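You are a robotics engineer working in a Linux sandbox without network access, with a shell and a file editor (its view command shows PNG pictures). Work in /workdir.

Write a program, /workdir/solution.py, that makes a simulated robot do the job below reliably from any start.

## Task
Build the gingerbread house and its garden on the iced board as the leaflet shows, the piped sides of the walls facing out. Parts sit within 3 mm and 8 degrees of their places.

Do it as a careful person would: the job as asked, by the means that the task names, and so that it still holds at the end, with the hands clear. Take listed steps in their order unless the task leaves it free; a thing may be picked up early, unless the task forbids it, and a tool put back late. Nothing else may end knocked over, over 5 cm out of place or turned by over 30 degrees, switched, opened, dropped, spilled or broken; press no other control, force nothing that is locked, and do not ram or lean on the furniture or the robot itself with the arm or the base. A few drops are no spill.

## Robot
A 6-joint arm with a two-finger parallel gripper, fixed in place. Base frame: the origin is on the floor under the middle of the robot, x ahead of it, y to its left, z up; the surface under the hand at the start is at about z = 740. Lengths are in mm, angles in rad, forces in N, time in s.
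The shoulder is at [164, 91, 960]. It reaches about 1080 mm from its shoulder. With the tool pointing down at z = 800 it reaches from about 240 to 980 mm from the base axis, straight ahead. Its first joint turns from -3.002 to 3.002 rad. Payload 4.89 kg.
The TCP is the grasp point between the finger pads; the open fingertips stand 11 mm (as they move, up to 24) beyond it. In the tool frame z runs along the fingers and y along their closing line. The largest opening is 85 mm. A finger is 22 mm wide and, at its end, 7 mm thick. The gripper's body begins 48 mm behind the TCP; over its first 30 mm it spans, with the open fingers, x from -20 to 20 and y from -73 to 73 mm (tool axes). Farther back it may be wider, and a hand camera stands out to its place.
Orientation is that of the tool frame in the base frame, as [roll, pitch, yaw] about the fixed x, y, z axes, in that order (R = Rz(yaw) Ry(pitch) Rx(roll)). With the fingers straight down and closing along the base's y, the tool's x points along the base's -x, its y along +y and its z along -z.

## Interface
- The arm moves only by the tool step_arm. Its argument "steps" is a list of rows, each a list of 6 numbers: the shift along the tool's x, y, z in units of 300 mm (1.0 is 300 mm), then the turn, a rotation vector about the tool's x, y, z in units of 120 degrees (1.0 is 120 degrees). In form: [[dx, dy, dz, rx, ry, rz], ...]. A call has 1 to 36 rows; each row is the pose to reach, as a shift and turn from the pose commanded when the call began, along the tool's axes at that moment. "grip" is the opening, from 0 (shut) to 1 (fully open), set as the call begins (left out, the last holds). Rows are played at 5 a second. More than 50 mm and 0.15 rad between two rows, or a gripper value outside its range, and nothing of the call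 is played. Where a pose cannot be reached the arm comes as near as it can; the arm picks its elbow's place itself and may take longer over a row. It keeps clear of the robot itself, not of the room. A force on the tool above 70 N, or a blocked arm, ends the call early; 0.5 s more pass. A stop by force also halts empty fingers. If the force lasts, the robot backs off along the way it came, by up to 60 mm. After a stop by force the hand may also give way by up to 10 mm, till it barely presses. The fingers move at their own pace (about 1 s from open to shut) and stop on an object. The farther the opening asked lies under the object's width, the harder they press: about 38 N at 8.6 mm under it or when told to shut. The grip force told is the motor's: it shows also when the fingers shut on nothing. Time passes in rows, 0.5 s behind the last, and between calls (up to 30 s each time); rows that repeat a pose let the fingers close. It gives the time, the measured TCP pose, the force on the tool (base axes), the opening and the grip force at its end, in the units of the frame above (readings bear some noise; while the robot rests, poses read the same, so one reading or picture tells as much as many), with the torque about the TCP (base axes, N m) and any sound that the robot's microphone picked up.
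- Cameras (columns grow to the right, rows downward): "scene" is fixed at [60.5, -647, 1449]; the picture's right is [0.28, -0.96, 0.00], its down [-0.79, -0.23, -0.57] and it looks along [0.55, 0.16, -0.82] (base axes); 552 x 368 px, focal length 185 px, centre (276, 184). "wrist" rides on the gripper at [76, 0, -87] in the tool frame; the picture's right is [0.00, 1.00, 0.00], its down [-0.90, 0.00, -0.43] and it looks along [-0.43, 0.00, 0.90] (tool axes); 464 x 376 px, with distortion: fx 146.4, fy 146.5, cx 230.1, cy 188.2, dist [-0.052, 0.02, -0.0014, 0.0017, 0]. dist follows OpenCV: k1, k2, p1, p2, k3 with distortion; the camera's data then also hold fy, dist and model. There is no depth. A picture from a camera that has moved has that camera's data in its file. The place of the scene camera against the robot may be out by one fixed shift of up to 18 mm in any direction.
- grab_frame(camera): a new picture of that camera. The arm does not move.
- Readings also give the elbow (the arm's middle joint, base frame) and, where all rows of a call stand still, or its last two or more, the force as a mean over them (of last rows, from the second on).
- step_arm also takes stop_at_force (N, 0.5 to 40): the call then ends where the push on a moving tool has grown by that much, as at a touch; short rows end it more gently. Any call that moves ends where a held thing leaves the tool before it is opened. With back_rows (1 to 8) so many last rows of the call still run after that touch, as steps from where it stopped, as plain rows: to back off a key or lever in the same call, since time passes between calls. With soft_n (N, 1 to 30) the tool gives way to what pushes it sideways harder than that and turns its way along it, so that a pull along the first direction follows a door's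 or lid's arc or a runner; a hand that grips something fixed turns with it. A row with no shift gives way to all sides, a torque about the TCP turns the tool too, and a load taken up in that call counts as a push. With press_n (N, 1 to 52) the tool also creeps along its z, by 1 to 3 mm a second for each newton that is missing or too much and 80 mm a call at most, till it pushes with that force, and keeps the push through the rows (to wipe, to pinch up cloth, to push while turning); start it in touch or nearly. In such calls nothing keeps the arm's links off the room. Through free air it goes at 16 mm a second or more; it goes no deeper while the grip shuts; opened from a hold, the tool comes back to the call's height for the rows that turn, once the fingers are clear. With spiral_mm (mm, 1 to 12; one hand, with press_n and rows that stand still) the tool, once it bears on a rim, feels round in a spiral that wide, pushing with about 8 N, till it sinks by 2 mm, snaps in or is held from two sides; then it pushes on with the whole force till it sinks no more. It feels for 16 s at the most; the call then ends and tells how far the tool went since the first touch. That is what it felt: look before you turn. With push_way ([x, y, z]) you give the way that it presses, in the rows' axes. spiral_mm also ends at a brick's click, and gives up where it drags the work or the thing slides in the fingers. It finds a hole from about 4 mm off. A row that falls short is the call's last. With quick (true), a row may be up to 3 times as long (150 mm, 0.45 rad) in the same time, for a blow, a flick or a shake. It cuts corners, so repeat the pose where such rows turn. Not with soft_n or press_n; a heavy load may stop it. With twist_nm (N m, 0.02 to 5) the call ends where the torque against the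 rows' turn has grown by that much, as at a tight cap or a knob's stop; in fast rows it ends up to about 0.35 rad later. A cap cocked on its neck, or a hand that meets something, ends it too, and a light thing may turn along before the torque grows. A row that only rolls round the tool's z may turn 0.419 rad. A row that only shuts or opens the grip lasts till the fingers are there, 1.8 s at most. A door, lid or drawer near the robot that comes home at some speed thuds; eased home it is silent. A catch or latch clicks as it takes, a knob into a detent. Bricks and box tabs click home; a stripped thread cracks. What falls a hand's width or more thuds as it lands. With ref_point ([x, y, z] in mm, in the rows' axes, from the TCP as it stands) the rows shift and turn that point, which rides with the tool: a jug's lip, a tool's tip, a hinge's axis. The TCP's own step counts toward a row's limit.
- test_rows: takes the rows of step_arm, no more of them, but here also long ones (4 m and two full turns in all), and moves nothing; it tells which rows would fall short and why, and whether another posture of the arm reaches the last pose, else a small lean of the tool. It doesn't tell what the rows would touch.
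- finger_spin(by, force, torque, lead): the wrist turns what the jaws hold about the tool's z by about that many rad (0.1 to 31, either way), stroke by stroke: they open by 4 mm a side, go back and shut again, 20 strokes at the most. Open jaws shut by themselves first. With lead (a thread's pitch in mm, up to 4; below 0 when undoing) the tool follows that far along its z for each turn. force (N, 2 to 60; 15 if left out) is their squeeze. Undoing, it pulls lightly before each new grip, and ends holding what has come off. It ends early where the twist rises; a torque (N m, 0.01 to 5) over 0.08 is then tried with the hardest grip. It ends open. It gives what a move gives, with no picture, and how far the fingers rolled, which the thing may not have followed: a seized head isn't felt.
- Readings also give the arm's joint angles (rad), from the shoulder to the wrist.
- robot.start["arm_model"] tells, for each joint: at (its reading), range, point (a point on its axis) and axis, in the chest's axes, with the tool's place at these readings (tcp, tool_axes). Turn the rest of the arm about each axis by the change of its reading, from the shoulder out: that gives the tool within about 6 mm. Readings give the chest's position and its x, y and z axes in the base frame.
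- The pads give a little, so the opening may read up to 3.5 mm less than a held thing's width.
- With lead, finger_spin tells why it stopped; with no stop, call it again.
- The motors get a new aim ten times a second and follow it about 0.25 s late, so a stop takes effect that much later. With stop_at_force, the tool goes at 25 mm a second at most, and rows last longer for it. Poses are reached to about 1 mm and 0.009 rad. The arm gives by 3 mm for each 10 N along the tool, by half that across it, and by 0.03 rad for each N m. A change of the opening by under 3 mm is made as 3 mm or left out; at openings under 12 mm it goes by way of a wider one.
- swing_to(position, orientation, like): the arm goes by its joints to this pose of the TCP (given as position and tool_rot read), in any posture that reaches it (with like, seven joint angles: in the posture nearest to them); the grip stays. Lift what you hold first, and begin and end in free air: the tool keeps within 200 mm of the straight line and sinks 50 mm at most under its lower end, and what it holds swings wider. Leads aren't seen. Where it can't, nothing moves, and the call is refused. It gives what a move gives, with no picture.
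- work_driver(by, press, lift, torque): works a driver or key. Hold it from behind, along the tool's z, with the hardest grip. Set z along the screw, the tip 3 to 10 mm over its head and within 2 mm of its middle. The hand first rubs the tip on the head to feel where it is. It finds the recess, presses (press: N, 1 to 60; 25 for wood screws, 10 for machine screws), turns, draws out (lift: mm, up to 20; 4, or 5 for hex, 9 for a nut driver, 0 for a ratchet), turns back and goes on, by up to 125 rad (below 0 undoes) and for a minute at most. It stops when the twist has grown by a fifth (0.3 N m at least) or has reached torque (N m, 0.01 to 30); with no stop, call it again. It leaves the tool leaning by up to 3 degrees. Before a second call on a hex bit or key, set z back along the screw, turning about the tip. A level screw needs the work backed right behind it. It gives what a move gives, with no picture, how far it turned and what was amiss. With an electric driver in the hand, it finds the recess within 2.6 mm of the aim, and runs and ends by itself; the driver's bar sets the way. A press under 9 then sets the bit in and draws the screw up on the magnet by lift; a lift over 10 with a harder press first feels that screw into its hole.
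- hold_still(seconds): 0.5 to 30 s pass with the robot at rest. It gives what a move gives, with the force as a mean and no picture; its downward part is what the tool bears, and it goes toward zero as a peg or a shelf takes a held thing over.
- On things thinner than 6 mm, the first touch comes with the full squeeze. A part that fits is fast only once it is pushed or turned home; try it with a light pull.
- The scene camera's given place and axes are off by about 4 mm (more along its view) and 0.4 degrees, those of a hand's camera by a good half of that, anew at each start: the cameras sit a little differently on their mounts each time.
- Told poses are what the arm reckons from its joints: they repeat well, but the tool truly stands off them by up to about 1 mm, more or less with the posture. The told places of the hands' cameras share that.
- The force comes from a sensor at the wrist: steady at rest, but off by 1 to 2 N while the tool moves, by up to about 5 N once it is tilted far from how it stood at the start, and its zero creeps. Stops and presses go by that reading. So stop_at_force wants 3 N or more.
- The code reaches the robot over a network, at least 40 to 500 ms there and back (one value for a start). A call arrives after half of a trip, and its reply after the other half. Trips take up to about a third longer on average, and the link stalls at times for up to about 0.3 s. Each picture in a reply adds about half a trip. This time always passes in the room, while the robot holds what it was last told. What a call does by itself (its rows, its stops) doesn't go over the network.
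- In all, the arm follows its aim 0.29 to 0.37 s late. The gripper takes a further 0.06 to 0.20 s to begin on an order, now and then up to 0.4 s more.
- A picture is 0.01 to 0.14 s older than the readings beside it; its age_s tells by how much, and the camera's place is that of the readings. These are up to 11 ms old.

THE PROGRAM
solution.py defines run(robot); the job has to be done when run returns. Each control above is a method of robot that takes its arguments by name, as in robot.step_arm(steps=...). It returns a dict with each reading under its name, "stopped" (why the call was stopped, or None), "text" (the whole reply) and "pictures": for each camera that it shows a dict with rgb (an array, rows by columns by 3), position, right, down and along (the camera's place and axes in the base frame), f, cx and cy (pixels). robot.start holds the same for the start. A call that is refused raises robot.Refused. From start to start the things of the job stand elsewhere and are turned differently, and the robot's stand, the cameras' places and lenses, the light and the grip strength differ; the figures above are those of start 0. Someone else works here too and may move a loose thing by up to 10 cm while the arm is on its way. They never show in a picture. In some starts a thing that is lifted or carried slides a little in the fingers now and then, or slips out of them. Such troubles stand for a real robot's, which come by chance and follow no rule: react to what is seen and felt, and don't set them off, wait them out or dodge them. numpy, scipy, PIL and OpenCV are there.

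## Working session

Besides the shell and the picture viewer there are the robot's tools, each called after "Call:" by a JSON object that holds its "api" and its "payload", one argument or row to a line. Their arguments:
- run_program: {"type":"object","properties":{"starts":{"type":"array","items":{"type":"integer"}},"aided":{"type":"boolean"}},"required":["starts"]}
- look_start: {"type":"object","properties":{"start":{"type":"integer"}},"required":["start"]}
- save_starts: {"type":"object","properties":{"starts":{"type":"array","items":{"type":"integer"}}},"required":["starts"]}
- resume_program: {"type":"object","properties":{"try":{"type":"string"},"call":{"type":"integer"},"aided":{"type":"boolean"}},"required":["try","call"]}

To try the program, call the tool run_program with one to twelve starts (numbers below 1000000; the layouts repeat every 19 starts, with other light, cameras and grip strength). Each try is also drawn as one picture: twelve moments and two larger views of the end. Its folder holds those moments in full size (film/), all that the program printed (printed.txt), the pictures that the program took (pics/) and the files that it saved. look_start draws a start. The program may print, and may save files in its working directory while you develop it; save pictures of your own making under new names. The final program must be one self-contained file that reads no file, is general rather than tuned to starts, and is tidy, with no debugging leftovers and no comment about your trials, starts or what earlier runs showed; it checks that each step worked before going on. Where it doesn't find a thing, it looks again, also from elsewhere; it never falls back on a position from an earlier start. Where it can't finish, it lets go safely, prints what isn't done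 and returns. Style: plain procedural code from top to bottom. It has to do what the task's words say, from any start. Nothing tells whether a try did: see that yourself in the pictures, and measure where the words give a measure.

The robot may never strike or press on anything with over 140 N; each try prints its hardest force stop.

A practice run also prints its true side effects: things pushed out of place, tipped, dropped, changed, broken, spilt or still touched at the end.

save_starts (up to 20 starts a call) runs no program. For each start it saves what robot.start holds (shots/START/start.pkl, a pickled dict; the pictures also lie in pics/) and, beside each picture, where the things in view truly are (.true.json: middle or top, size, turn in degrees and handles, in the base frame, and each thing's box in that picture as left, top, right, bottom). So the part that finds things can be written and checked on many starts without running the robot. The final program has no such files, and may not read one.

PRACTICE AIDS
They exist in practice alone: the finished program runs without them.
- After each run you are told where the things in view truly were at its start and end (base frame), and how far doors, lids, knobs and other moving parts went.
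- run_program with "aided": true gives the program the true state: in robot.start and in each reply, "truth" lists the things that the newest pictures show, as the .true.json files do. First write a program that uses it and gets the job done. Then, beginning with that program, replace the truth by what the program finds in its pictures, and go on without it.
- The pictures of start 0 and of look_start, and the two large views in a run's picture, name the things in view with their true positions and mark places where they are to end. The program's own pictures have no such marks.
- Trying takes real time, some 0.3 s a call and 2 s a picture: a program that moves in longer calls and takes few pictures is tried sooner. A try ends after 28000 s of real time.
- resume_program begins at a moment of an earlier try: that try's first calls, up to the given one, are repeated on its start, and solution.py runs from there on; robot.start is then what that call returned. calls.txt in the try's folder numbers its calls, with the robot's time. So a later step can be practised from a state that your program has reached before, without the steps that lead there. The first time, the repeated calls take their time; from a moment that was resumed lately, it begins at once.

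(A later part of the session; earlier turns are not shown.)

```bash
cd /workdir && cat dev/src/a_model.py dev/src/c_arm.py
```

```text
"""Builds the gingerbread house and its garden from the parts in the two racks.

Lengths are in mm, angles in rad, poses are 4 x 4 matrices in the base frame.
A plate's own frame lies in the middle of its foot, z up, the piped side toward -y.
That of the chimney lies in its middle, that of a lollipop in its ball.
"""
from functools import lru_cache

import cv2
import numpy as np
from scipy.ndimage import gaussian_filter1d
from scipy.spatial.transform import Rotation

X, Y, Z = np.eye(3)
DEG = np.pi / 180
TABLE = 740.0
RACK_TOP, BOARD_TOP, SLOT_DEPTH = 14.0, 20.0, 10.0
RANDOM = np.random.default_rng(1)
WORLD = []
ROOM = {'away': X, 'leaflet': 5000.0, 'front': -5000.0, 'along': -Y, 'wall': 5000.0, 'missing': set(), 'failures': []}
inv = np.linalg.inv


# ---------------------------------------------------------------- poses

def unit(v):
    return np.asarray(v, float) / np.linalg.norm(v)


def heading(angle):
    return np.array([np.cos(angle), np.sin(angle), 0.0])


def frame(position, axes):
    pose = np.eye(4)
    pose[:3, :3], pose[:3, 3] = axes, position
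    return pose


def turned(axis, angle):
    return frame((0, 0, 0), Rotation.from_rotvec(np.asarray(axis) * angle).as_matrix())


def at(x=0.0, y=0.0, z=0.0, yaw=0.0):
    return frame((x, y, z), turned(Z, yaw)[:3, :3])


def raised(pose, height):
    return at(z=height) @ pose


def nudges(steps):
    """Poses from rows of a shift and a rotation vector."""
    steps = np.atleast_2d(steps)
    poses = np.tile(np.eye(4), (len(steps), 1, 1))
    poses[:, :3, 3] = steps[:, :3]
    poses[:, :3, :3] = Rotation.from_rotvec(steps[:, 3:]).as_matrix()
    return poses


def difference(start, end):
    """Shift and rotation vector from one pose to another, in the first one's axes."""
    step = inv(start) @ end
    return np.r_[step[:3, 3], Rotation.from_matrix(step[:3, :3]).as_rotvec()]


def separation(first, second):
    """How far apart two poses are, with a turn counted as the way it makes at the rim of a large part."""
    return np.linalg.norm(difference(first, second) * (1, 1, 1, 60, 60, 60))


def yaw_of(pose):
    return np.arctan2(pose[1, 0], pose[0, 0])


def carry(pose, points):
    return np.asarray(points, float) @ pose[:3, :3].T + pose[:3, 3]


def pointing(position, z, x):
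    z = unit(z)
    x = unit(x - z * (x @ z))
    return frame(position, np.column_stack([x, np.cross(z, x), z]))


# ---------------------------------------------------------------- shapes

# The colours of the things, then those of slots and marks.
BROWN, RED, PINK, GREEN, BLUE, GREY, WHITE, DARK, REDDISH, GREENISH = range(10)


def solid(vertices, faces, colour, core, spacing=4.0):
    """A closed mesh, with sample points along its outer edges."""
    vertices = np.asarray(vertices, float)
    normals = np.array([unit(np.cross(vertices[f], vertices[np.roll(f, -1)]).sum(0)) for f in faces])
    owner = {(a, b): k for k, f in enumerate(faces) for a, b in zip(f, np.roll(f, -1))}
    edges = []
    for (a, b), k in owner.items():
        side, n1, n2 = vertices[b] - vertices[a], normals[k], normals[owner[b, a]]
        if a < b and np.cross(n1, n2) @ side > -1e-6:
            count = int(np.ceil(np.linalg.norm(side) / spacing))
            edges += [np.r_[vertices[a] + side * (i + 0.5) / count, side / count, n1, n2, colour, core]
                      for i in range(count)]
    return {'vertices': vertices, 'faces': faces, 'normals': normals, 'edges': np.array(edges), 'colour': colour}


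def distance_map(outline):
    """A function that gives the distance of 2D points from a polygon, negative inside."""
    corner = np.min(outline, 0) - 30
    size = np.ceil((np.max(outline, 0) + 30 - corner) * 4).astype(int)
    mask = cv2.fillPoly(np.zeros(size[::-1], np.uint8), [np.round((outline - corner) * 4).astype(np.int32)], 1)
    distances = (cv2.distanceTransform(1 - mask, cv2.DIST_L2, 5) - cv2.distanceTransform(mask, cv2.DIST_L2, 5)) / 4

    def distance(points):
        u, v = np.clip((points - corner) * 4 + 0.5, 0, size - 1).astype(int).T
        return distances[v, u]

    return distance


def prism(half, thickness, colour, core=2.0, spacing=4.0):
    """A slab from the right half of its outline, given as x, z from the foot upward."""
    outline = list(half) + [(-x, z) for x, z in half[::-1] if x > 0]
    n = len(outline)
    vertices = [(x, y, z) for y in (-thickness / 2, thickness / 2) for x, z in outline]
    faces = [list(range(n)), list(range(2 * n - 1, n - 1, -1))]
    faces += [[i, i + n, (i + 1) % n + n, (i + 1) % n] for i in range(n)]
    across = distance_map(outline)

    def distance(points):
        beyond = np.array([across(points[:, ::2]), abs(points[:, 1]) - thickness / 2])
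        return np.hypot(*np.maximum(beyond, 0)) + np.minimum(beyond.max(0), 0)

    return {**solid(vertices, faces, colour, core, spacing), 'distance': distance, 'outline': np.float32(outline)}


def block(width, depth, low, high, colour, core, spacing=4.0):
    return prism([(width / 2, low), (width / 2, high)], depth, colour, core, spacing)


def lathe(profile, colour, core, n=14):
    vertices = [heading(2 * np.pi * i / n) * r + Z * z for r, z in profile for i in range(n)]
    faces = [list(range(n - 1, -1, -1)), list(range(len(vertices) - n, len(vertices)))]
    faces += [[k + i, k + (i + 1) % n, k + (i + 1) % n + n, k + i + n]
              for k in range(0, len(vertices) - n, n) for i in range(n)]
    across = distance_map(profile + [(-r, z) for r, z in profile[::-1]])
    return {**solid(vertices, faces, colour, core),
            'distance': lambda points: across(np.c_[np.hypot(points[:, 0], points[:, 1]), points[:, 2]])}


def patch(pose, width, depth, colour, spacing):
    """Edge samples of a rectangle, a slot or a mark, that shows toward the z of its pose."""
    corners = carry(pose, [(a * width / 2, b * depth / 2, 0) for a, b in ((-1, -1), (1, -1), (1, 1), (-1, 1))])
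    edges = solid(corners, [[0, 1, 2, 3], [3, 2, 1, 0]], colour, min(2.0, depth / 2), spacing)['edges']
    for normals in (edges[:, 6:9], edges[:, 9:12]):
        normals[normals @ pose[:3, 2] < 0] = 0
    return edges


def arc(radius, z, first, last, n):
    return [(radius * np.cos(a), z + radius * np.sin(a)) for a in np.linspace(first, last, n) * DEG]


GABLE = [(34.5, 0), (34.5, 28.5), (41.5, 28.5), (41.5, 0), (52, 0), (52, 32.5), (65.5, 48), (59.5, 53), (55, 47.3),
         (3.6, 90), (3.6, 79.5)]
PLATES = {
    'wall': ([(56, 0), (56, 66), (43.5, 66), (43.5, 38), (36.5, 38), (36.5, 66)], BROWN),
    'window gable': (GABLE, BROWN),
    'doorway gable': (arc(12, 27, 75, 0, 4) + [(12, 0)] + GABLE, BROWN),
    'door': ([(12, 0)] + arc(12, 38, 0, 78, 5), BROWN),
    'ridge': ([(36.5, 0), (36.5, 7), (43.5, 7), (43.5, 0), (58, 0), (58, 37), (10.5, 37), (10.5, 32)], BROWN),
    'forked tree': ([(15, 0), (15, 10), (30, 10), (21, 32), (23.5, 32), (15, 52), (17.5, 52), (9, 70), (3.5, 70),
                     (3.5, 40)], GREEN),
    'pointed tree': ([(3.5, 30), (3.5, 0), (30, 0), (21, 22), (23.5, 22), (15, 42), (17.5, 42), (0, 80)], GREEN),
    'man': ([(12, 0), (12, 10), (14.5, 15), (9, 32), (9, 38.5), (19, 40), (21, 44.5), (16, 50.5)]
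            + arc(10, 57.5, -40, 78, 6), BROWN),
    'snowman': ([(10, 0)] + arc(14.5, 25, -46, 68, 7) + arc(10, 48, -50, 45, 5) + [(7, 63)], WHITE),
    'fence': ([(40, 0), (40, 31), (34, 38), (28, 31), (28, 25), (23, 25), (23, 31), (17, 38), (11, 31), (11, 25),
               (6, 25), (6, 31), (0, 38)], BROWN),
}
SHAPES = {name: [prism(half, 6, colour)] for name, (half, colour) in PLATES.items()}
SHAPES.update({
    'roof': [block(116, 66, 0, 6, BROWN, 6), lathe([(8.7, 6), (7.5, 14), (5, 21)], RED, 5)],
    'chimney': [prism([(3.5, -7.5), (3.5, -14.5), (5.5, -17.5), (10, -17.5), (10, 13.5)], 18, BROWN, 3, 3.0),
                block(22, 20, 13.5, 17.5, WHITE, 2, 3.0)],
    'lollipop': [lathe(arc(9, 0, -78, 78, 8), PINK, 5), lathe([(2, -41), (2, -9)], WHITE, 2, 8)],
    'board': [block(300, 240, 0, BOARD_TOP, WHITE, 40, 20.0), block(320, 260, 0, 4, WHITE, 40, 400.0)],
    'grey rack': [block(260, 300, 0, RACK_TOP, GREY, 15, 12.0)],
    'blue rack': [block(260, 300, 0, RACK_TOP, BLUE, 15, 12.0)],
})
EDGES = {name: np.vstack([body['edges'] for body in bodies]) for name, bodies in SHAPES.items()}
EDGES['snowman'] = np.vstack([EDGES['snowman']] + [
    patch(at(0, 3 * side, z) @ turned(X, -side * np.pi / 2), *mark, 2.0) for side in (1, -1)
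    for z, *mark in ((58.6, 13, 2.4, REDDISH), (40.4, 13, 2.4, REDDISH), (31.1, 4, 4, GREENISH), (21.6, 4, 4, GREENISH))])
CORNERS = {name: np.vstack([body['vertices'] for body in bodies]) for name, bodies in SHAPES.items()}
SKINS = {name: np.vstack([CORNERS[name], EDGES[name][:, :3]]) for name in SHAPES}
PIPED = ('wall', 'window gable', 'doorway gable')

# Where each plate stands in its rack.
SHARED_SLOTS = {'wall': (55, 55), 'fence': (65, 0), 'man': (-35, 0), 'pointed tree': (-85, 55), 'forked tree': (-85, 115)}
RACK_SLOTS = {
    'grey rack': {**SHARED_SLOTS, 'window gable': (50, 115), 'ridge': (55, -50), 'snowman': (-100, 0)},
    'blue rack': {**{name: (-x, y) for name, (x, y) in SHARED_SLOTS.items()}, 'doorway gable': (-50, 115), 'door': (100, 0)},
}

# The slots and holes of the racks and the board: x, y, length along x, length along y.
SLOTS = {rack: [(x, y, 2 * max(a for a, z in PLATES[name][0] if z == 0) + 1, 7) for name, (x, y) in places.items()]
         + [(-85 if rack == 'grey rack' else 85, -110, 5, 5)] for rack, places in RACK_SLOTS.items()}
SLOTS['board'] = [(-38, 50, 7, 113), (38, 50, 7, 113), (-110, 60, 31, 7), (110, 60, 31, 7), (19, -14, 7, 25),
                  (-75, -45, 25, 7), (62, -45, 25, 7), (112, -30, 21, 7), (-95, -100, 81, 7), (95, -100, 81, 7),
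                  (-26, -100, 5, 5), (26, -100, 5, 5)]
TOPS = {'board': BOARD_TOP, 'grey rack': RACK_TOP, 'blue rack': RACK_TOP}
SLOT_EDGES = {name: np.vstack([patch(at(x, y, TOPS[name]), width, depth, DARK, 8.0) for x, y, width, depth in slots])
              for name, slots in SLOTS.items()}


def centroid(name):
    """Where a part balances, in its own frame."""
    if name not in PLATES:
        return 3 * Z if name == 'roof' else 0 * Z
    moments = cv2.moments(SHAPES[name][0]['outline'])
    return Z * moments['m01'] / moments['m00']


# ---------------------------------------------------------------- what stands where


def new_thing(name, pose, base=None):
    """Enters a thing into the world. With a base, it moves along with that rack or board."""
    thing = {'name': name, 'pose': pose, 'base': base}
    WORLD.append(thing)
    return thing


def forget(thing):
    WORLD[:] = [other for other in WORLD if other is not thing and other['base'] is not thing]


def bases():
    return [thing for thing in WORLD if thing['name'] in SLOTS]


def racks():
    return [thing for thing in WORLD if thing['name'] in RACK_SLOTS]


def in_rack(thing):
    return any(thing['base'] is rack for rack in racks())


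def nearest_base(point):
    return min(bases(), key=lambda base: np.linalg.norm((base['pose'][:3, 3] - point)[:2]))


def support_heights(points):
    """Heights of the table, rack or board under points."""
    heights = np.full(len(points), TABLE)
    for base in bases():
        top = SHAPES[base['name']][0]['vertices'].max(0)
        heights[(abs(carry(inv(base['pose']), points)[:, :2]) < top[:2]).all(1)] = TABLE + top[2]
    return heights


def ground(points):
    """Heights of the table under points, or of the leaflet that leans back from it."""
    return TABLE + np.clip(2 * (points @ ROOM['away'] - ROOM['leaflet']), 0, 290)


def corners_of(thing):
    return carry(thing['pose'], CORNERS[thing['name']])


def skin_of(thing):
    return carry(thing['pose'], SKINS[thing['name']])


def middle_of(thing):
    return carry(thing['pose'], centroid(thing['name']))


def riders(base):
    return [thing for thing in WORLD if thing['base'] is base]


def put(thing, pose):
    step = pose @ inv(thing['pose'])
    for rider in riders(thing):
        rider['pose'] = step @ rider['pose']
    thing['pose'] = pose


def edges_with_riders(base):
    """Edge samples of a rack or the board and of all that stands in it, in its own frame."""
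    rows = [EDGES[base['name']]]
    for rider in riders(base):
        pose, edges = inv(base['pose']) @ rider['pose'], EDGES[rider['name']].copy()
        edges[:, :12] = (edges[:, :12].reshape(-1, 3) @ pose[:3, :3].T).reshape(-1, 12)
        edges[:, :3] += pose[:3, 3]
        rows.append(edges)
    return np.vstack(rows)


# ---------------------------------------------------------------- the arm

SHOULDER = np.array([60.0, 0.0, 960.0])
CAMERA_ON_HAND = np.array([76.0, 0.0, -87.0])
LONGEST_SLIDE = 30.0
BALL = np.array([heading(turn * DEG) * np.cos(rise * DEG) + Z * np.sin(rise * DEG)
                 for rise in (-80, -55, -28, 0) for turn in range(0, 360, 30)])

# The last readings, the commanded pose (aim), the held part, its pose in the tool's frame (grip) and its goal.
ARM = {'held': None, 'strength': 30.0}


class Failed(Exception):
    """A step could not be done."""


class Dropped(Exception):
    """The held part has left the fingers."""


def wrist(position, z):
    """The axes of the fifth and the fourth joint, how far the arm is stretched, and the wrist's radius."""
    centre = position - 242 * z - SHOULDER
    radius = np.hypot(centre[0], centre[1])
    side = heading(np.arctan2(centre[1], centre[0]) - np.arcsin(134 / max(radius, 135)) + np.pi / 2)
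    out = unit(np.cross(z, side))
    return out, side, np.linalg.norm(centre - 134 * side - 100 * out), radius


def roll_of(pose):
    """The last joint's angle, whose range ends near 0 and a full turn less a little."""
    out = wrist(pose[:3, 3], pose[:3, 2])[0]
    return np.arctan2(np.cross(out, pose[:3, 2]) @ pose[:3, 0], out @ pose[:3, 0]) % (2 * np.pi)


def reachable(pose):
    """Tells whether the arm gets to a pose, within its joints' ranges and without meeting the robot's body or the wall."""
    out, side, stretch, radius = wrist(pose[:3, 3], pose[:3, 2])
    forearm = pose[:3, 3] - 242 * pose[:3, 2] - 100 * out - 134 * side
    return ((280 if forearm[2] < SHOULDER[2] - 85 else 185) < stretch < 805 and radius > 260
            and np.arctan2(side[1], side[0]) > -16 * DEG and forearm @ ROOM['along'] < ROOM['wall'] - 75
            and abs(roll_of(pose) - np.pi) < 166 * DEG and pose[2, 2] < -0.4)


def bearing(point):
    return np.arctan2(point[1] - SHOULDER[1], point[0] - SHOULDER[0])


def between(start, end, step, count=None):
    """Rows from one pose to another: the TCP goes straight, and the last joint stays within its range."""
    rolls = roll_of(start), roll_of(end)

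    def part_way(share):
        position = start[:3, 3] + (end[:3, 3] - start[:3, 3]) * share
        z = unit(start[:3, 2] + (end[:3, 2] - start[:3, 2]) * share)
        out, roll = wrist(position, z)[0], rolls[0] + (rolls[1] - rolls[0]) * share
        return pointing(position, z, np.cos(roll) * out + np.sin(roll) * np.cross(out, z))

    if not count:
        marks = [part_way(share) for share in np.linspace(0, 1, 9)]
        turn = 8 * max(np.linalg.norm(difference(a, b)[3:]) for a, b in zip(marks, marks[1:]))
        count = max(1, int(np.ceil(max(np.linalg.norm(end[:3, 3] - start[:3, 3]) / step, turn / 0.138))))
    return [part_way((k + 1) / count) for k in range(count)]


def take_reading(reply):
    ARM['pose'] = frame(reply['position'], Rotation.from_euler('xyz', reply['tool_rot']).as_matrix())
    ARM['opening'], ARM['squeeze'], ARM['stopped'] = reply['opening'], reply['finger_force'], reply.get('stopped') or ''


def reset_aim():
    ARM['aim'], ARM['doubt'] = ARM['pose'], np.diag([0.3, 0.3, 0.3, 0.002, 0.002, 0.002]) ** 2


def track_aim(aim, free):
    """Keeps the estimate of the commanded pose, from which all rows count, true to the readings in free air."""
    step = inv(ARM['aim']) @ aim
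    back = step[:3, :3].T
    lever = np.block([[back, -back @ np.cross(np.eye(3), step[:3, 3])], [np.zeros((3, 3)), back]])
    doubt = lever @ ARM['doubt'] @ lever.T + np.diag([0.04, 0.04, 0.04, 1e-4, 1e-4, 1e-4]) ** 2
    if free:
        gain = doubt @ inv(doubt + np.diag([0.5, 0.5, 0.5, 0.004, 0.004, 0.004]) ** 2)
        aim, doubt = aim @ nudges(gain @ difference(aim, ARM['pose']))[0], doubt - gain @ doubt
    ARM['aim'], ARM['doubt'] = aim, doubt


def check_hold():
    if ARM['held'] and (ARM['opening'] < 1.5 or ARM['squeeze'] < 1.2):
        raise Dropped


def play(robot, poses, free=False, **options):
    """Plays poses as rows. Tells whether all were played."""
    for first in range(0, len(poses), 36):
        batch = poses[first:first + 36]
        rows = [(difference(ARM['aim'], pose) / ([300] * 3 + [120 * DEG] * 3)).tolist() for pose in batch]
        take_reading(robot.step_arm(steps=rows, **options))
        miss, way = difference(batch[-1], ARM['pose']), difference(ARM['aim'], batch[-1])
        reached = not ARM['stopped'] and np.linalg.norm(miss[:3]) < (4 if free else 12) and np.linalg.norm(miss[3:]) < 0.08
        if reached:
            track_aim(batch[-1], free and first + 36 >= len(poses))
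        elif "row's line" in ARM['stopped']:
            share = difference(ARM['aim'], ARM['pose'])[:3] @ way[:3] / (way[:3] @ way[:3])
            track_aim(ARM['aim'] @ nudges(way * share)[0], False)
            ARM['doubt'] += np.diag([0.2, 0.2, 0.2, 0, 0, 0]) ** 2
        else:
            reset_aim()
        check_hold()
        if 'left the tool' in ARM['stopped']:
            # The fingers are not holding any less than they should, so the way goes on from the nearest row.
            row = first + np.argmin([separation(ARM['pose'], pose) for pose in batch])
            return play(robot, poses[row:], free, **options)
        if not reached:
            return False
    return True


def move(robot, *targets, step=45.0, rest=1, free=False, **options):
    poses = []
    for target in targets:
        poses += between(poses[-1] if poses else ARM['aim'], target, step)
    return play(robot, poses + poses[-1:] * rest, free, **options)


def set_fingers(robot, opening):
    play(robot, [ARM['aim']] * 3, grip=min(opening / 85, 1))


def tip_length(opening):
    """How far the fingertips stand beyond the TCP."""
    return 24.5 - 57.15 * (1 - np.sqrt(1 - (opening / 114.3 - 0.1) ** 2))


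@lru_cache(maxsize=None)
def hand_points(opening):
    """Points on the skin of the fingers, the gripper and its camera, in the tool's frame."""
    half, tip = opening / 2, tip_length(opening)
    sections = [(tip - back, 11, half, half + 7) for back in (0, 3, 6, 10, 14, 18, 23, 28, 33, 38)]
    sections += [(tip - back, 7.5, half + 7, half + y)
                 for back, y in ((4, 9.5), (6.5, 12), (9, 13.5), (13, 14), (18, 14), (23, 14), (28, 14.5), (33, 15), (38, 18))]
    sections += [(z, 20, 0, min(73, half + y))
                 for z, y in ((tip - 44, 24), (-28, 31), (-34, 36), (-41, 42), (-48, 48), (-55, 55), (-62, 62), (-70, 64), (-78, 66))]
    points = [(x, side * y, z) for z, width, near, far in sections for side in (-1, 1)
              for x in np.linspace(-width, width, 5) for y in np.linspace(near, far, 3 + int(far - near) // 10)]
    points += [heading(a) * r + Z * z for z, r in ((-80, 40), (-100, 42), (-125, 42), (-150, 45), (-190, 50))
               for a in np.arange(18) * 20 * DEG]
    points += [CAMERA_ON_HAND + (x, y, z) for x in (-30, -18, -5, 6, 18) for y in (-22, -11, 0, 11, 22) for z in (-30, 8)]
    return np.array(points)


def wrist_points(tool):
    """Points on the underside of the wrist's joints, with the tool at this pose."""
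    out, side = wrist(tool[:3, 3], tool[:3, 2])[:2]
    centre = tool[:3, 3] - 242 * tool[:3, 2]
    joints = [centre + a * out + b * side for a, b in ((20, 0), (-40, 0), (-100, 15), (-100, -65), (-100, -145))]
    return np.vstack([joint + 48 * BALL for joint in joints])


def distance_from(bodies, points):
    """The least distance of these points from the bodies, negative inside, 25 at the most."""
    least = 25.0
    for body in bodies:
        near = ((points > body['vertices'].min(0) - least) & (points < body['vertices'].max(0) + least)).all(1)
        if near.any():
            least = min(least, body['distance'](points[near]).min())
        if least < 0:
            break
    return least


def clearance(points, *ignored):
    """The least distance of these points from the table and from all things."""
    least = (points[:, 2] - ground(points)).min()
    low, high = points.min(0) - 25, points.max(0) + 25
    for thing in WORLD:
        corners = corners_of(thing)
        if least > 0 and (corners.max(0) > low).all() and (corners.min(0) < high).all() and all(thing is not i for i in ignored):
            least = min(least, distance_from(SHAPES[thing['name']], carry(inv(thing['pose']), points)))
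    return least


def part_gap(points, other):
    return distance_from(SHAPES[other['name']], carry(inv(other['pose']), points))


def gap_to_parts(points, ignored):
    """The least distance of these points from all parts but one."""
    return min(part_gap(points, other) for other in WORLD if other is not ignored and other['name'] not in SLOTS)


def column(points, heights=(0, 12, 25, 40, 60, 85)):
    """Points on their way straight up."""
    return np.vstack([points + height * Z for height in heights])


def map_cell(points):
    return np.clip(points[..., :2] / 4 + 350.5, 0, 699).astype(np.int32)


def skyline(ignored):
    """A map of how high things stand on the table, each widened by a margin."""
    heights = np.full((700, 700), TABLE + BOARD_TOP, np.float32)
    shapes = [corners_of(thing) for thing in WORLD if thing is not ignored]
    for corners in sorted(shapes, key=lambda corners: corners[:, 2].max()):
        cv2.fillConvexPoly(heights, cv2.convexHull(map_cell(corners)), max(corners[:, 2].max(), TABLE + BOARD_TOP))
    return cv2.dilate(heights, np.ones((7, 7), np.uint8)).T


def height_over(heights, points):
    return (points[:, 2] - np.maximum(heights[tuple(map_cell(points).T)], ground(points))).min()


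def headroom():
    """How far to keep over all that is known: more while a part is missing, which may lie on top of it."""
    return 50 if ROOM['missing'] else 12


def overhead(pose, height):
    """The pose lifted to that height, drawn in toward the robot where the arm is too short for it."""
    pose = raised(pose, max(0, height - pose[2, 3]))
    while wrist(pose[:3, 3], pose[:3, 2])[2] > 808:
        pose = at(*unit((SHOULDER - pose[:3, 3]) * (1, 1, 0)) * 4) @ pose
    return pose


def route(start, end, opening):
    """Rows that go up, across and down again, as high as the hand and what it holds need to pass over everything."""
    points = [hand_points(round(ARM['opening'])), hand_points(round(opening))]
    if ARM['held']:
        points += [carry(ARM['grip'], SKINS[ARM['held']['name']]) + Z * slid for slid in (0, LONGEST_SLIDE)]
    points, heights = np.vstack(points), skyline(ARM['held'])
    rows = [start] + between(start, end, 40)
    fine = [start] + [pose for a, b in zip(rows, rows[1:]) for pose in between(a, b, 0, 4)]
    needs = [pose[2, 3] + headroom() - height_over(heights, np.vstack([carry(pose, points), wrist_points(pose)])) for pose in fine]
    levels = np.array([max(*needs[max(0, 4 * k - 4):4 * k + 5], pose[2, 3]) for k, pose in enumerate(rows)])
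    levels = np.minimum(np.maximum.accumulate(levels), np.maximum.accumulate(levels[::-1])[::-1])
    stops = [overhead(pose, level) for pose, level in zip(rows, levels)]
    poses = [start]
    for k, stop in enumerate(stops + [end]):
        if separation(poses[-1], stop) > 0.5:
            poses += between(poses[-1], stop, 48) + [stop] * (k == 0 or k == len(stops) - 1)
    return poses[1:]


def travel(robot, target, opening=None):
    """Goes to a pose in free air, over everything on the way. Tells whether it got there."""
    options = {} if opening is None else {'grip': opening / 85}
    for _ in range(2):
        poses = route(ARM['aim'], target, ARM['opening'] if opening is None else opening)
        while poses and np.allclose(poses[-1], target, atol=1e-6):
            poses.pop()
        if play(robot, poses + [target] * 3, True, **options):
            return True
        outward = at(*12 * heading(bearing(ARM['aim'][:3, 3]))) @ ARM['aim']
        move(robot, overhead(outward, outward[2, 3] + 30))
    return False


def snap(robot):
    return make_view(robot.grab_frame(camera='wrist')['pictures']['wrist'])


def viewpoint(eye, azimuth):
    """A pose that has the camera at eye, looking down, on that side of the tool or as near to it as can be reached."""
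    outward = unit((eye - SHOULDER) * (1, 1, 0))
    inward = unit((SHOULDER + 550 * heading(max(bearing(eye), -60 * DEG)) - eye) * (1, 1, 0))
    hand = hand_points(round(ARM['opening']))
    hand = np.vstack([hand, hand + (headroom() - 12) * Z])
    for pull in range(0, 500, 30):
        for lean in (0, 0.2):
            for change in (0, 180, 25, -25, 155, -155, 55, -55, 90, -90):
                pose = pointing((0, 0, 0), outward * lean - Z, heading(azimuth + change * DEG))
                pose[:3, 3] = eye + inward * pull - pose[:3, :3] @ CAMERA_ON_HAND
                while reachable(pose):
                    if clearance(carry(pose, hand)) > 12:
                        return pose
                    pose = raised(pose, 10)
    raise Failed('a place to look from is out of reach')


def look(robot, eye, azimuth):
    travel(robot, viewpoint(eye, azimuth))
    return snap(robot)


def look_twice(robot, spot, height, azimuth, aside=55):
    """Two pictures from above a spot, one from either side of the line through it along the azimuth."""
    azimuth += np.pi * (heading(azimuth) @ ARM['aim'][:3, 0] < 0)
    eyes = [np.r_[spot[:2], height] + aside * heading(azimuth + side * np.pi / 2) for side in (1, -1)]
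    return [look(robot, eye, azimuth) for eye in sorted(eyes, key=lambda eye: np.linalg.norm(eye - ARM['aim'][:3, 3]))]
```

```bash
cd /workdir && cat dev/src/e_plan.py
```

```text
# ---------------------------------------------------------------- the ways to hold a part

# Opposite points (x, z, x, z) on a plate's edge by which it can be taken when it lies flat.
EDGE_PAIRS = {
    'wall': [(x, 0, x, 66) for x in (0, 14, -14, 28, -28)],
    'window gable': [(52, 0, 59.5, 53), (-52, 0, -59.5, 53)],
    'doorway gable': [(52, 0, 59.5, 53), (-52, 0, -59.5, 53)],
    'door': [(-12, 24, 12, 24), (-12, 36, 12, 36), (0, 0, 0, 49.7)],
    'ridge': [(x, 0, x, 37) for x in (18, -18, 28, -28)],
    'forked tree': [(-23.5, 32, 23.5, 32), (-17.5, 52, 17.5, 52), (-30, 10, 30, 10), (6, 0, 6, 70), (-6, 0, -6, 70)],
    'pointed tree': [(-23.5, 22, 23.5, 22), (-17.5, 42, 17.5, 42), (-30, 0, 30, 0)],
    'man': [(-21, 44.5, 21, 44.5), (-14.5, 15, 14.5, 15), (-9.8, 58, 9.8, 58), (0, 0, 0, 67.3)],
    'snowman': [(-14.3, 28, 14.3, 28), (-10, 48, 10, 48), (0, 0, 0, 63)],
    'fence': [(-40, 16, 40, 16), (-40, 28, 40, 28)] + [(x, 0, x, 38) for x in (0, 17, -17)],
}


def hold(cost, point, closing, approach, width, depth=0.0, aside=0.0, firm=False, rough=0):
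    """A hold with fingers that close along one direction and point along another, given in the part's frame.

    The point lies between the pads, depth behind the fingertips and aside of their middle.
    A firm hold bears the full squeeze. A rough one (1) is good only for setting the part down for a better one,
    and one with the very corners of the fingers (2) is a last resort for that.
    """
    pinch = frame(point, np.column_stack([np.cross(closing, approach), closing, approach]))
    return {'cost': cost, 'pinch': pinch, 'hand': pinch @ at(-aside, 0, depth - tip_length(width)),
            'width': width, 'firm': firm, 'rough': rough}


def spun(vector, axis, degrees):
    return turned(axis, degrees * DEG)[:3, :3] @ vector


def face_holds(name):
    """Holds on a plate's faces, from all round it; the more of it between the pads, the better."""
    middle, body = centroid(name), SHAPES[name][0]
    pad = np.array([(x, back) for x in np.linspace(-10, 10, 11) for back in range(1, 36, 2)])
    found = []
    for angle in range(0, 360, 15):
        approach = spun(-Z, Y, angle)
        across = np.cross(Y, approach)
        for offset in range(-48, 49, 6):
            strip = SKINS[name][abs((SKINS[name] - middle) @ across - offset) < 20] - middle
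            for depth in (13.5, 17.5, 23, 29, 35) if len(strip) else ():
                tips = middle + offset * across + ((strip @ approach).min() + depth) * approach
                area = 4 * (body['distance'](tips + pad @ [across, -approach]) < 0).sum()
                if area > 110:
                    found.append(hold(500 / area + abs(offset) / 8, tips, Y, approach, 6, firm=True))
    return found


def edge_holds(name, pairs, normal):
    """Holds on opposite edges, with the fingers square to the face, leaning over it or along it."""
    # The lean, how far aside and behind the fingertips the edge's middle lies, and the cost.
    tips = [(0, aside, depth, cost) for aside in (0, 7, -7) for depth, cost in ((1.8, 0), (0.4, 4))]
    deep = [(lean, aside, depth, cost) for lean in (35, 45, 52, 80) for aside in (0, 5) for depth, cost in ((7, 0), (4.5, 1), (3, 2))]
    corners = [(lean, 11 - 1.8 * np.sin(lean * DEG), 1.8 * np.cos(lean * DEG), 0) for lean in (20, 35, 45, 52)]
    ways = tips + [(side * lean, side * aside, depth, cost) for side in (1, -1) for lean, aside, depth, cost in deep + corners]
    found = []
    for a, b in np.array(pairs, float):
        closing, width, point = unit(b - a), np.linalg.norm(b - a), (a + b) / 2
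        lever = np.linalg.norm(np.cross(centroid(name) - point, closing))
        for inward in (normal, -normal):
            found += [hold(2 + lever / 15 + cost + abs(aside) / 10, point, closing, spun(inward, closing, -lean), width, depth, aside,
                           rough=2 if abs(aside) > 8 else int(name != 'roof' or lean != 0)) for lean, aside, depth, cost in ways]
    return found


def wedge_holds():
    """Holds on a gable near its middle, with the fingers' edges on its foot and on a slope."""
    found = []
    for x, side, inward in ((x, side, inward) for x in (24, 32, 40) for side in (1, -1) for inward in (Y, -Y)):
        width = (47.3 + (55 - x) * np.tan(40 * DEG)) / np.cos(20 * DEG)
        closing = spun(Z, Y, 20 * side)
        point = x * side * X + (width * closing[2]) * Z - width / 2 * closing
        found.append(hold(x / 12, point, closing, inward, width, 1.8, 11 * side * inward[1], rough=1))
    return found


def lollipop_holds(pose):
    """Holds on the ball, with the fingers closing level."""
    down = -pose[2, :3]
    level = X if down[2] > -0.95 else unit(np.cross(down, Y))
    found = []
    for turn in range(0, 180, 15):
        closing = spun(level, down, turn)
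        found += [hold(5 * abs(closing[2]) + 25 / depth + abs(aside) / 6, 0 * Z, closing, spun(down, closing, lean), 18, depth, aside, firm=True)
                  for lean in (0, 15, -15, 30, -30, 40, -40, 50, -50)
                  for depth, aside in ((12, 0), (7, 0), (5, 5.5), (5, -5.5), (4, 7), (4, -7), (2.5, 0))]
    return found


def gumdrop_holds():
    """Holds on a roof's gumdrop, which let the tool lean against the roof's slope."""
    found = []
    for turn in range(0, 180, 15):
        closing = heading(turn * DEG)
        found += [hold(9 + abs(lean) / 10, (7.5 + 5 * np.sin(abs(lean) * DEG)) * Z, closing, spun(-Z, closing, lean), 18,
                       aside=-6 * np.sign(lean)) for lean in range(-35, 36, 5)]
    return found


@lru_cache(maxsize=None)
def fixed_holds(name):
    if name == 'roof':
        return edge_holds(name, [((x, -33, 3), (x, 33, 3)) for x in range(-48, 49, 12)], Z) + gumdrop_holds()
    if name == 'chimney':
        return [hold(cost + extra, 4 * Z, closing, spun(-Z, closing, lean), width, depth)
                for cost, closing, width in ((0, X, 22), (1, Y, 20)) for lean in range(-180, 180, 5)
                for extra, depth in ((0, 4), (0.5, 1.5), (1, -0.5))]
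    pairs = [((a, 0, b), (c, 0, d)) for a, b, c, d in EDGE_PAIRS[name]]
    return face_holds(name) + edge_holds(name, pairs, Y) + (wedge_holds() if 'gable' in name else [])


def holds(name, pose):
    """All holds on a part at a pose, each with the hand either way round."""
    found = lollipop_holds(pose) if name == 'lollipop' else fixed_holds(name)
    return found + [{**one, 'hand': one['hand'] * (-1, -1, 1, 1)} for one in found]


# ---------------------------------------------------------------- choosing a hold and a place

def opening_for(width):
    return min(width + 9, 85)


@lru_cache(maxsize=None)
def swept_hand(width):
    """Points of the open hand on its way in."""
    return np.vstack([hand_points(opening_for(width)) - Z * back for back in (0, 12, 28)])


def fits_hand(name, option):
    """Tells whether the hand gets round the part itself."""
    width = option['width']
    tips = [(x, side * width / 2, tip_length(width)) for x in range(-11, 12, 2) for side in (1, -1)]
    return (distance_from(SHAPES[name], carry(option['hand'], swept_hand(width))) > 1
            and distance_from(SHAPES[name], carry(option['hand'], np.vstack([hand_points(width), tips]))) > -1.1)


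def strain(tool, width, thing, heights, least=0.8):
    """A cost for the little room that the hand has at a pose, and for failures there; infinite if it cannot get there."""
    if not all(reachable(pose) for pose in (tool, raised(tool, 25), tool @ at(z=-40))) or height_over(heights, wrist_points(tool)) < 8:
        return np.inf
    room = clearance(carry(tool, np.vstack([swept_hand(width), hand_points(width)])), thing)
    if room < least or clearance(column(carry(tool, hand_points(width)), (15, 35, 60, 90)), thing) < min(least, 0):
        return np.inf
    failures = sum(separation(tool, failed) < 12 for failed in ROOM['failures'])
    return 4 / np.clip(room, 0.8, 8) + 3 * (abs(roll_of(tool) - np.pi) > 150 * DEG) + 4 * failures


def lean_cost(upright):
    """A cost for leaning the tool, given the cosine of its lean."""
    lean = np.arccos(np.clip(upright, -1, 1)) / DEG
    return np.where(lean < 58, (lean / 30) ** 2, np.inf)


def choose_hold(thing, pose, places, rough, shuffle=0.0):
    """The best plan to take a part from a pose and set it down at one of the places (cost, pose), or None."""
    options = [option for option in holds(thing['name'], pose) if option['rough'] <= rough]
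    hands, goals = np.array([option['hand'] for option in options]), np.array([goal for _, goal in places])
    bounds = (np.array([option['cost'] for option in options]) + RANDOM.uniform(0, shuffle, len(options))
              + lean_cost(-hands[:, :3, 2] @ pose[2, :3]) + lean_cost(-goals[:, 2, :3] @ hands[:, :3, 2].T)
              + np.array([[cost] for cost, _ in places])).T
    heights, best, least = skyline(thing), None, np.inf
    for k in np.argsort(bounds.min(1)):
        if bounds[k].min() + 1 >= least:
            break
        option, tool = options[k], pose @ hands[k]
        taking = strain(tool, option['width'], thing, heights)
        if taking == np.inf or not fits_hand(thing['name'], option):
            continue
        for g in np.argsort(bounds[k])[:40]:
            if bounds[k, g] + taking + 0.5 >= least:
                break
            there = goals[g] @ hands[k]
            cost = bounds[k, g] + taking + strain(there, option['width'], thing, heights) + abs(roll_of(tool) - roll_of(there)) / 10
            if cost < least:
                best, least = {**option, 'cost': cost, 'tool': tool, 'goal': goals[g]}, cost
    return best


def stood(name, attitude):
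    """The attitude moved to stand on the origin, and the length along x of what would be inside a slot."""
    skin = carry(attitude, SKINS[name])
    foot = skin[skin[:, 2] < skin[:, 2].min() + SLOT_DEPTH - 0.5]
    return at(*-(foot.min(0) + foot.max(0))[:2] / 2, -foot[:, 2].min()) @ attitude, np.ptp(foot[:, 0])


def side_stances(name):
    """The attitudes, other than on its foot, in which a flat part can stand in a slot along x."""
    if name == 'roof':
        return [pointing((0, 0, 0), Y, Z), pointing((0, 0, 0), Y, -Z)]
    hull = cv2.convexHull(SHAPES[name][0]['outline'])[:, 0] - centroid(name)[::2]
    sides = [(a, unit(b - a), np.linalg.norm(b - a)) for a, b in zip(hull, np.roll(hull, -1, 0))]
    return [turned(Y, np.arctan2(way[1], way[0])) for a, way, length in sides if 4 < -a @ way < length - 4 and way[0] < 0.99]


def if_free(thing, base, cost, pose):
    """A list with the place (cost, pose) on a rack or the board, or an empty one if other things are in the way."""
    skin = carry(pose, SKINS[thing['name']])
    room = min(part_gap(skin, other) for other in WORLD if other is not thing and other is not base)
    return [(cost + 15 / room + np.linalg.norm(pose[:3, 3] - thing['pose'][:3, 3]) / 300, pose)] if room > 5 else []


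def slot_places(thing, attitudes, tight=False):
    """The free slots of the racks, the tight or the roomy ones, in which a part can stand in one of the attitudes."""
    return [place for stance, foot in (stood(thing['name'], attitude) for attitude in attitudes)
            for rack in racks() for x, y, length, _ in SLOTS[rack['name']] if length > foot + 0.9 and (length < foot + 8) == tight
            for yaw in (0, np.pi) for place in if_free(thing, rack, 0, rack['pose'] @ at(x, y, RACK_TOP - SLOT_DEPTH, yaw) @ stance)]


def flat_places(thing, attitudes):
    """The free places on the front of the racks and the board at which a part can lie in one of the attitudes."""
    spots = [(rack, x, -95) for rack in racks() for x in (-45, 0, 45)] + [(base, -5, -62) for base in bases() if base['name'] == 'board']
    return [place for stance, _ in (stood(thing['name'], attitude) for attitude in attitudes)
            for base, x, y in spots for yaw in range(0, 360, 30)
            for place in if_free(thing, base, 2 * (base['name'] == 'board'), base['pose'] @ at(x, y, TOPS[base['name']], yaw * DEG) @ stance)]


def overhanging_places(thing):
    """The free places on the racks and the board at which a flat plate stands out over the edge, for a deep hold."""
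    spots = [(1.5, rack, at(x, -150)) for rack in racks() for x in (-90, -30, 30, 90)]
    spots += [(0, rack, at(130 * side, -105, 0, side * np.pi / 2)) for rack in racks() for side in (1, -1)]
    spots += [(2, base, at(x, -120)) for base in bases() if base['name'] == 'board' for x in (-60, 0, 60)]
    width, _, height = np.ptp(CORNERS[thing['name']], axis=0)
    stances = [turned(X, np.pi / 2) @ turned(Y, turn * DEG) @ at(yaw=flip) @ at(*-centroid(thing['name']))
               for turn in ((90, -90) if width > height else (0,)) for flip in (0, np.pi)]
    return [place for stance in stances for cost, base, edge in spots
            for place in if_free(thing, base, cost, base['pose'] @ edge @ at(0, 6, TOPS[base['name']] + 3) @ stance)]


def parking_stages(thing):
    """Places at which a part can be set down for a new hold, in groups from the most useful one on.

    With each group comes whether its places are tight, and so want a better hold than the others.
    """
    name, resting = thing['name'], resting_attitudes(thing['name'])
    if name in PLATES:
        stages = [(slot_places(thing, stances, tight), tight) for stances in ([at()], side_stances(name)) for tight in (False, True)]
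        stages.append((overhanging_places(thing), False))
    elif name == 'roof':
        stages = [(flat_places(thing, resting), False), (slot_places(thing, side_stances(name)), False)]
    elif name == 'chimney':
        stages = [(flat_places(thing, attitudes), False) for attitudes in (resting[:1], resting[1:])]
    else:
        places = [(cost, pose @ turn) for cost, pose in flat_places(thing, resting) for turn in symmetries(name)[::2]]
        stages = [([(cost, raised(pose, height)) for cost, pose in places], False) for height in (0, 5)]
    return [(places, tight) for places, tight in stages if places]


def gates_at(name, pose):
    """The heights over a place, which is at most in a slot of a rack or the board, at which a part has to find into a slot."""
    corners = carry(pose, CORNERS[name])
    return [SLOT_DEPTH] if (corners[:, 2] - support_heights(corners)).min() < -6 else []


def is_ready(name, pose):
    """Tells whether a part may go to its goal from a pose: a plate from a slot, upright if its piped side has to be seen."""
    return name not in PLATES or bool(gates_at(name, pose) and abs(pose[2, 1]) < 0.15 and (name not in PIPED or pose[2, 2] > 0.98))


def symmetries(name):
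    """The turns about its own z that leave a part as it is."""
    count = 1 if name in PIPED else 24 if name == 'lollipop' else 2
    return [at(yaw=2 * np.pi * k / count) for k in range(count)]


def pose_gap(name, first, second):
    """How far apart two poses of a part are: at its middle, and in angle."""
    middle = (CORNERS[name].min(0) + CORNERS[name].max(0)) / 2
    angle = min(np.linalg.norm(difference(first, second @ turn)[3:]) for turn in symmetries(name))
    if name == 'lollipop':
        angle = np.arccos(min(1, first[:3, 2] @ second[:3, 2]))
    return np.linalg.norm(carry(first, middle) - carry(second, middle)), angle


def own_frame(name, pose):
    """A part's pose as it would be found: a lollipop's x lies level."""
    return pointing(pose[:3, 3], pose[:3, 2], np.cross(Z, pose[:3, 2])) if name == 'lollipop' else pose


def choose_detour(thing, pose, goals, stages, shuffle, rough, depth):
    """A plan that sets a part down where it can be taken on toward its goal, by up to depth more detours, or None."""
    name = thing['name']
    axes = slice(2, 3) if name == 'lollipop' else slice(0, 3)
    for rank, (places, tight) in enumerate(stages):
        plans, places = [], [(cost, other) for cost, other in places if np.hypot(*pose_gap(name, pose, other) * np.array([1, 60])) > 15]
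        for _ in range(12):
            plan = len(plans) < 3 - 2 * depth and places and choose_hold(thing, pose, places, rough - tight, shuffle)
            if not plan:
                break
            parked = own_frame(name, plan['goal'])
            ahead = [(goals, 0)] * is_ready(name, parked) + [(better, rough - narrow) for better, narrow in stages[:rank]]
            onward = next(filter(None, (choose_hold(thing, parked, *target) for target in ahead)), None)
            onward = onward or depth and choose_detour(thing, parked, goals, stages, 0, rough, depth - 1)
            if onward:
                plans.append((plan['cost'] + onward['cost'], plan))
            places = [(cost, other) for cost, other in places
                      if np.linalg.norm(other[:3, 3] - parked[:3, 3]) > 100 or not np.allclose(other[:3, axes], parked[:3, axes], atol=0.1)]
        if plans:
            return min(plans, key=lambda pair: pair[0])[1]
    return None


def is_covered(thing):
    """Tells whether a part would meet another on its way up."""
    return gap_to_parts(column(skin_of(thing)), thing) < min(gap_to_parts(skin_of(thing), thing), 0) - 2


def choose_plan(thing, goal, shuffle):
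    """A plan for the next move that brings a part toward its goal, or None; and whether that move ends at the goal."""
    goals = [(0, goal @ turn) for turn in symmetries(thing['name'])]
    if is_covered(thing):
        return None, False
    if is_ready(thing['name'], thing['pose']):
        plan = choose_hold(thing, thing['pose'], goals, 0, shuffle)
        if plan:
            return plan, True
    if not choose_hold(thing, goal, goals, 0):
        return None, False
    stages = parking_stages(thing)
    detours = (choose_detour(thing, thing['pose'], goals, stages, shuffle, rough, depth) for rough in (1, 2) for depth in (0, 1))
    return next(filter(None, detours), None), False


def choose_parking(thing):
    """A plan that sets a part down well away from where it is, or None."""
    for places, tight in [] if is_covered(thing) else parking_stages(thing):
        places = [(cost, pose) for cost, pose in places if np.linalg.norm((pose - thing['pose'])[:3, 3]) > 130]
        plan = places and choose_hold(thing, thing['pose'], places, 1 - tight)
        if plan:
            return plan
    return None


def freedom(thing, pose):
    """How far a part would lie from all else, also from what hangs over it; less where it lies across a step."""
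    corners = carry(pose, SKINS[thing['name']])
    levels = support_heights(corners)
    above = column(np.c_[corners[:, :2], levels], range(12, 90, 15))
    room = min(part_gap(above, other) for other in WORLD if other is not thing and corners_of(other)[:, 2].max() > levels.max() + 1)
    return room - 15 * (np.ptp(levels) > 0) - 50 * (ground(corners).max() > TABLE)


def drag_ways(thing, shuffle):
    """The level shifts that a part can make without meeting anything, those that free it most first."""
    skin = carry(raised(thing['pose'], 1.5), SKINS[thing['name']])
    least, ways = np.clip(clearance(skin, thing), -2, 1) - 0.4, []
    for angle in range(0, 360, 20):
        for length in range(5, 51, 5):
            way = length * heading(angle * DEG)
            if clearance(skin + way, thing) < least:
                break
            if length % 10 == 0 and length > 10:
                ways.append((freedom(thing, at(*way) @ thing['pose']) - length / 10 + RANDOM.uniform(0, 1 + 8 * shuffle), way))
    return [way for _, way in sorted(ways, key=lambda pair: -pair[0])]


def touches(thing, way):
    """Poses at which the shut fingers bear on a part from above, the upright and central ones first."""
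    bodies, middle, tip = SHAPES[thing['name']], middle_of(thing), hand_points(0)[hand_points(0)[:, 2] > 15]
    spots = [-7 * unit(way)] if thing['name'] == 'lollipop' else [0 * Z] + [r * heading(a * 45 * DEG) for r in (12, 24, 36) for a in range(8)]
    slants = [-Z] + [0.4 * heading(a * 45 * DEG) - Z for a in range(8)] * (thing['name'] != 'lollipop')
    for slant in slants:
        for spot in spots:
            for side in (way, -way, np.cross(Z, way), -np.cross(Z, way)):
                tool = pointing(np.r_[(middle + spot)[:2], corners_of(thing)[:, 2].max() + 3], slant, side) @ at(z=-tip_length(0))
                for _ in range(12):
                    gap = distance_from(bodies, carry(inv(thing['pose']) @ tool, tip))
                    tool = raised(tool, -gap)
                soft = [body for body in bodies if body['colour'] == RED]
                if abs(gap) < 0.5 and distance_from(soft, carry(inv(thing['pose']) @ tool, hand_points(0))) > 3:
                    yield tool


def choose_drag(thing, shuffle):
    """A pose at which the shut fingers bear on a hemmed-in part, and a shift that draws it into the open; or None."""
    heights = skyline(thing)
    for way in drag_ways(thing, shuffle)[:12]:
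        for tool in touches(thing, way):
            if all(strain(at(*way * share) @ tool, 0, thing, heights) < 3 for share in (0, 0.35, 0.7, 1)):
                return tool, way
    return None
```

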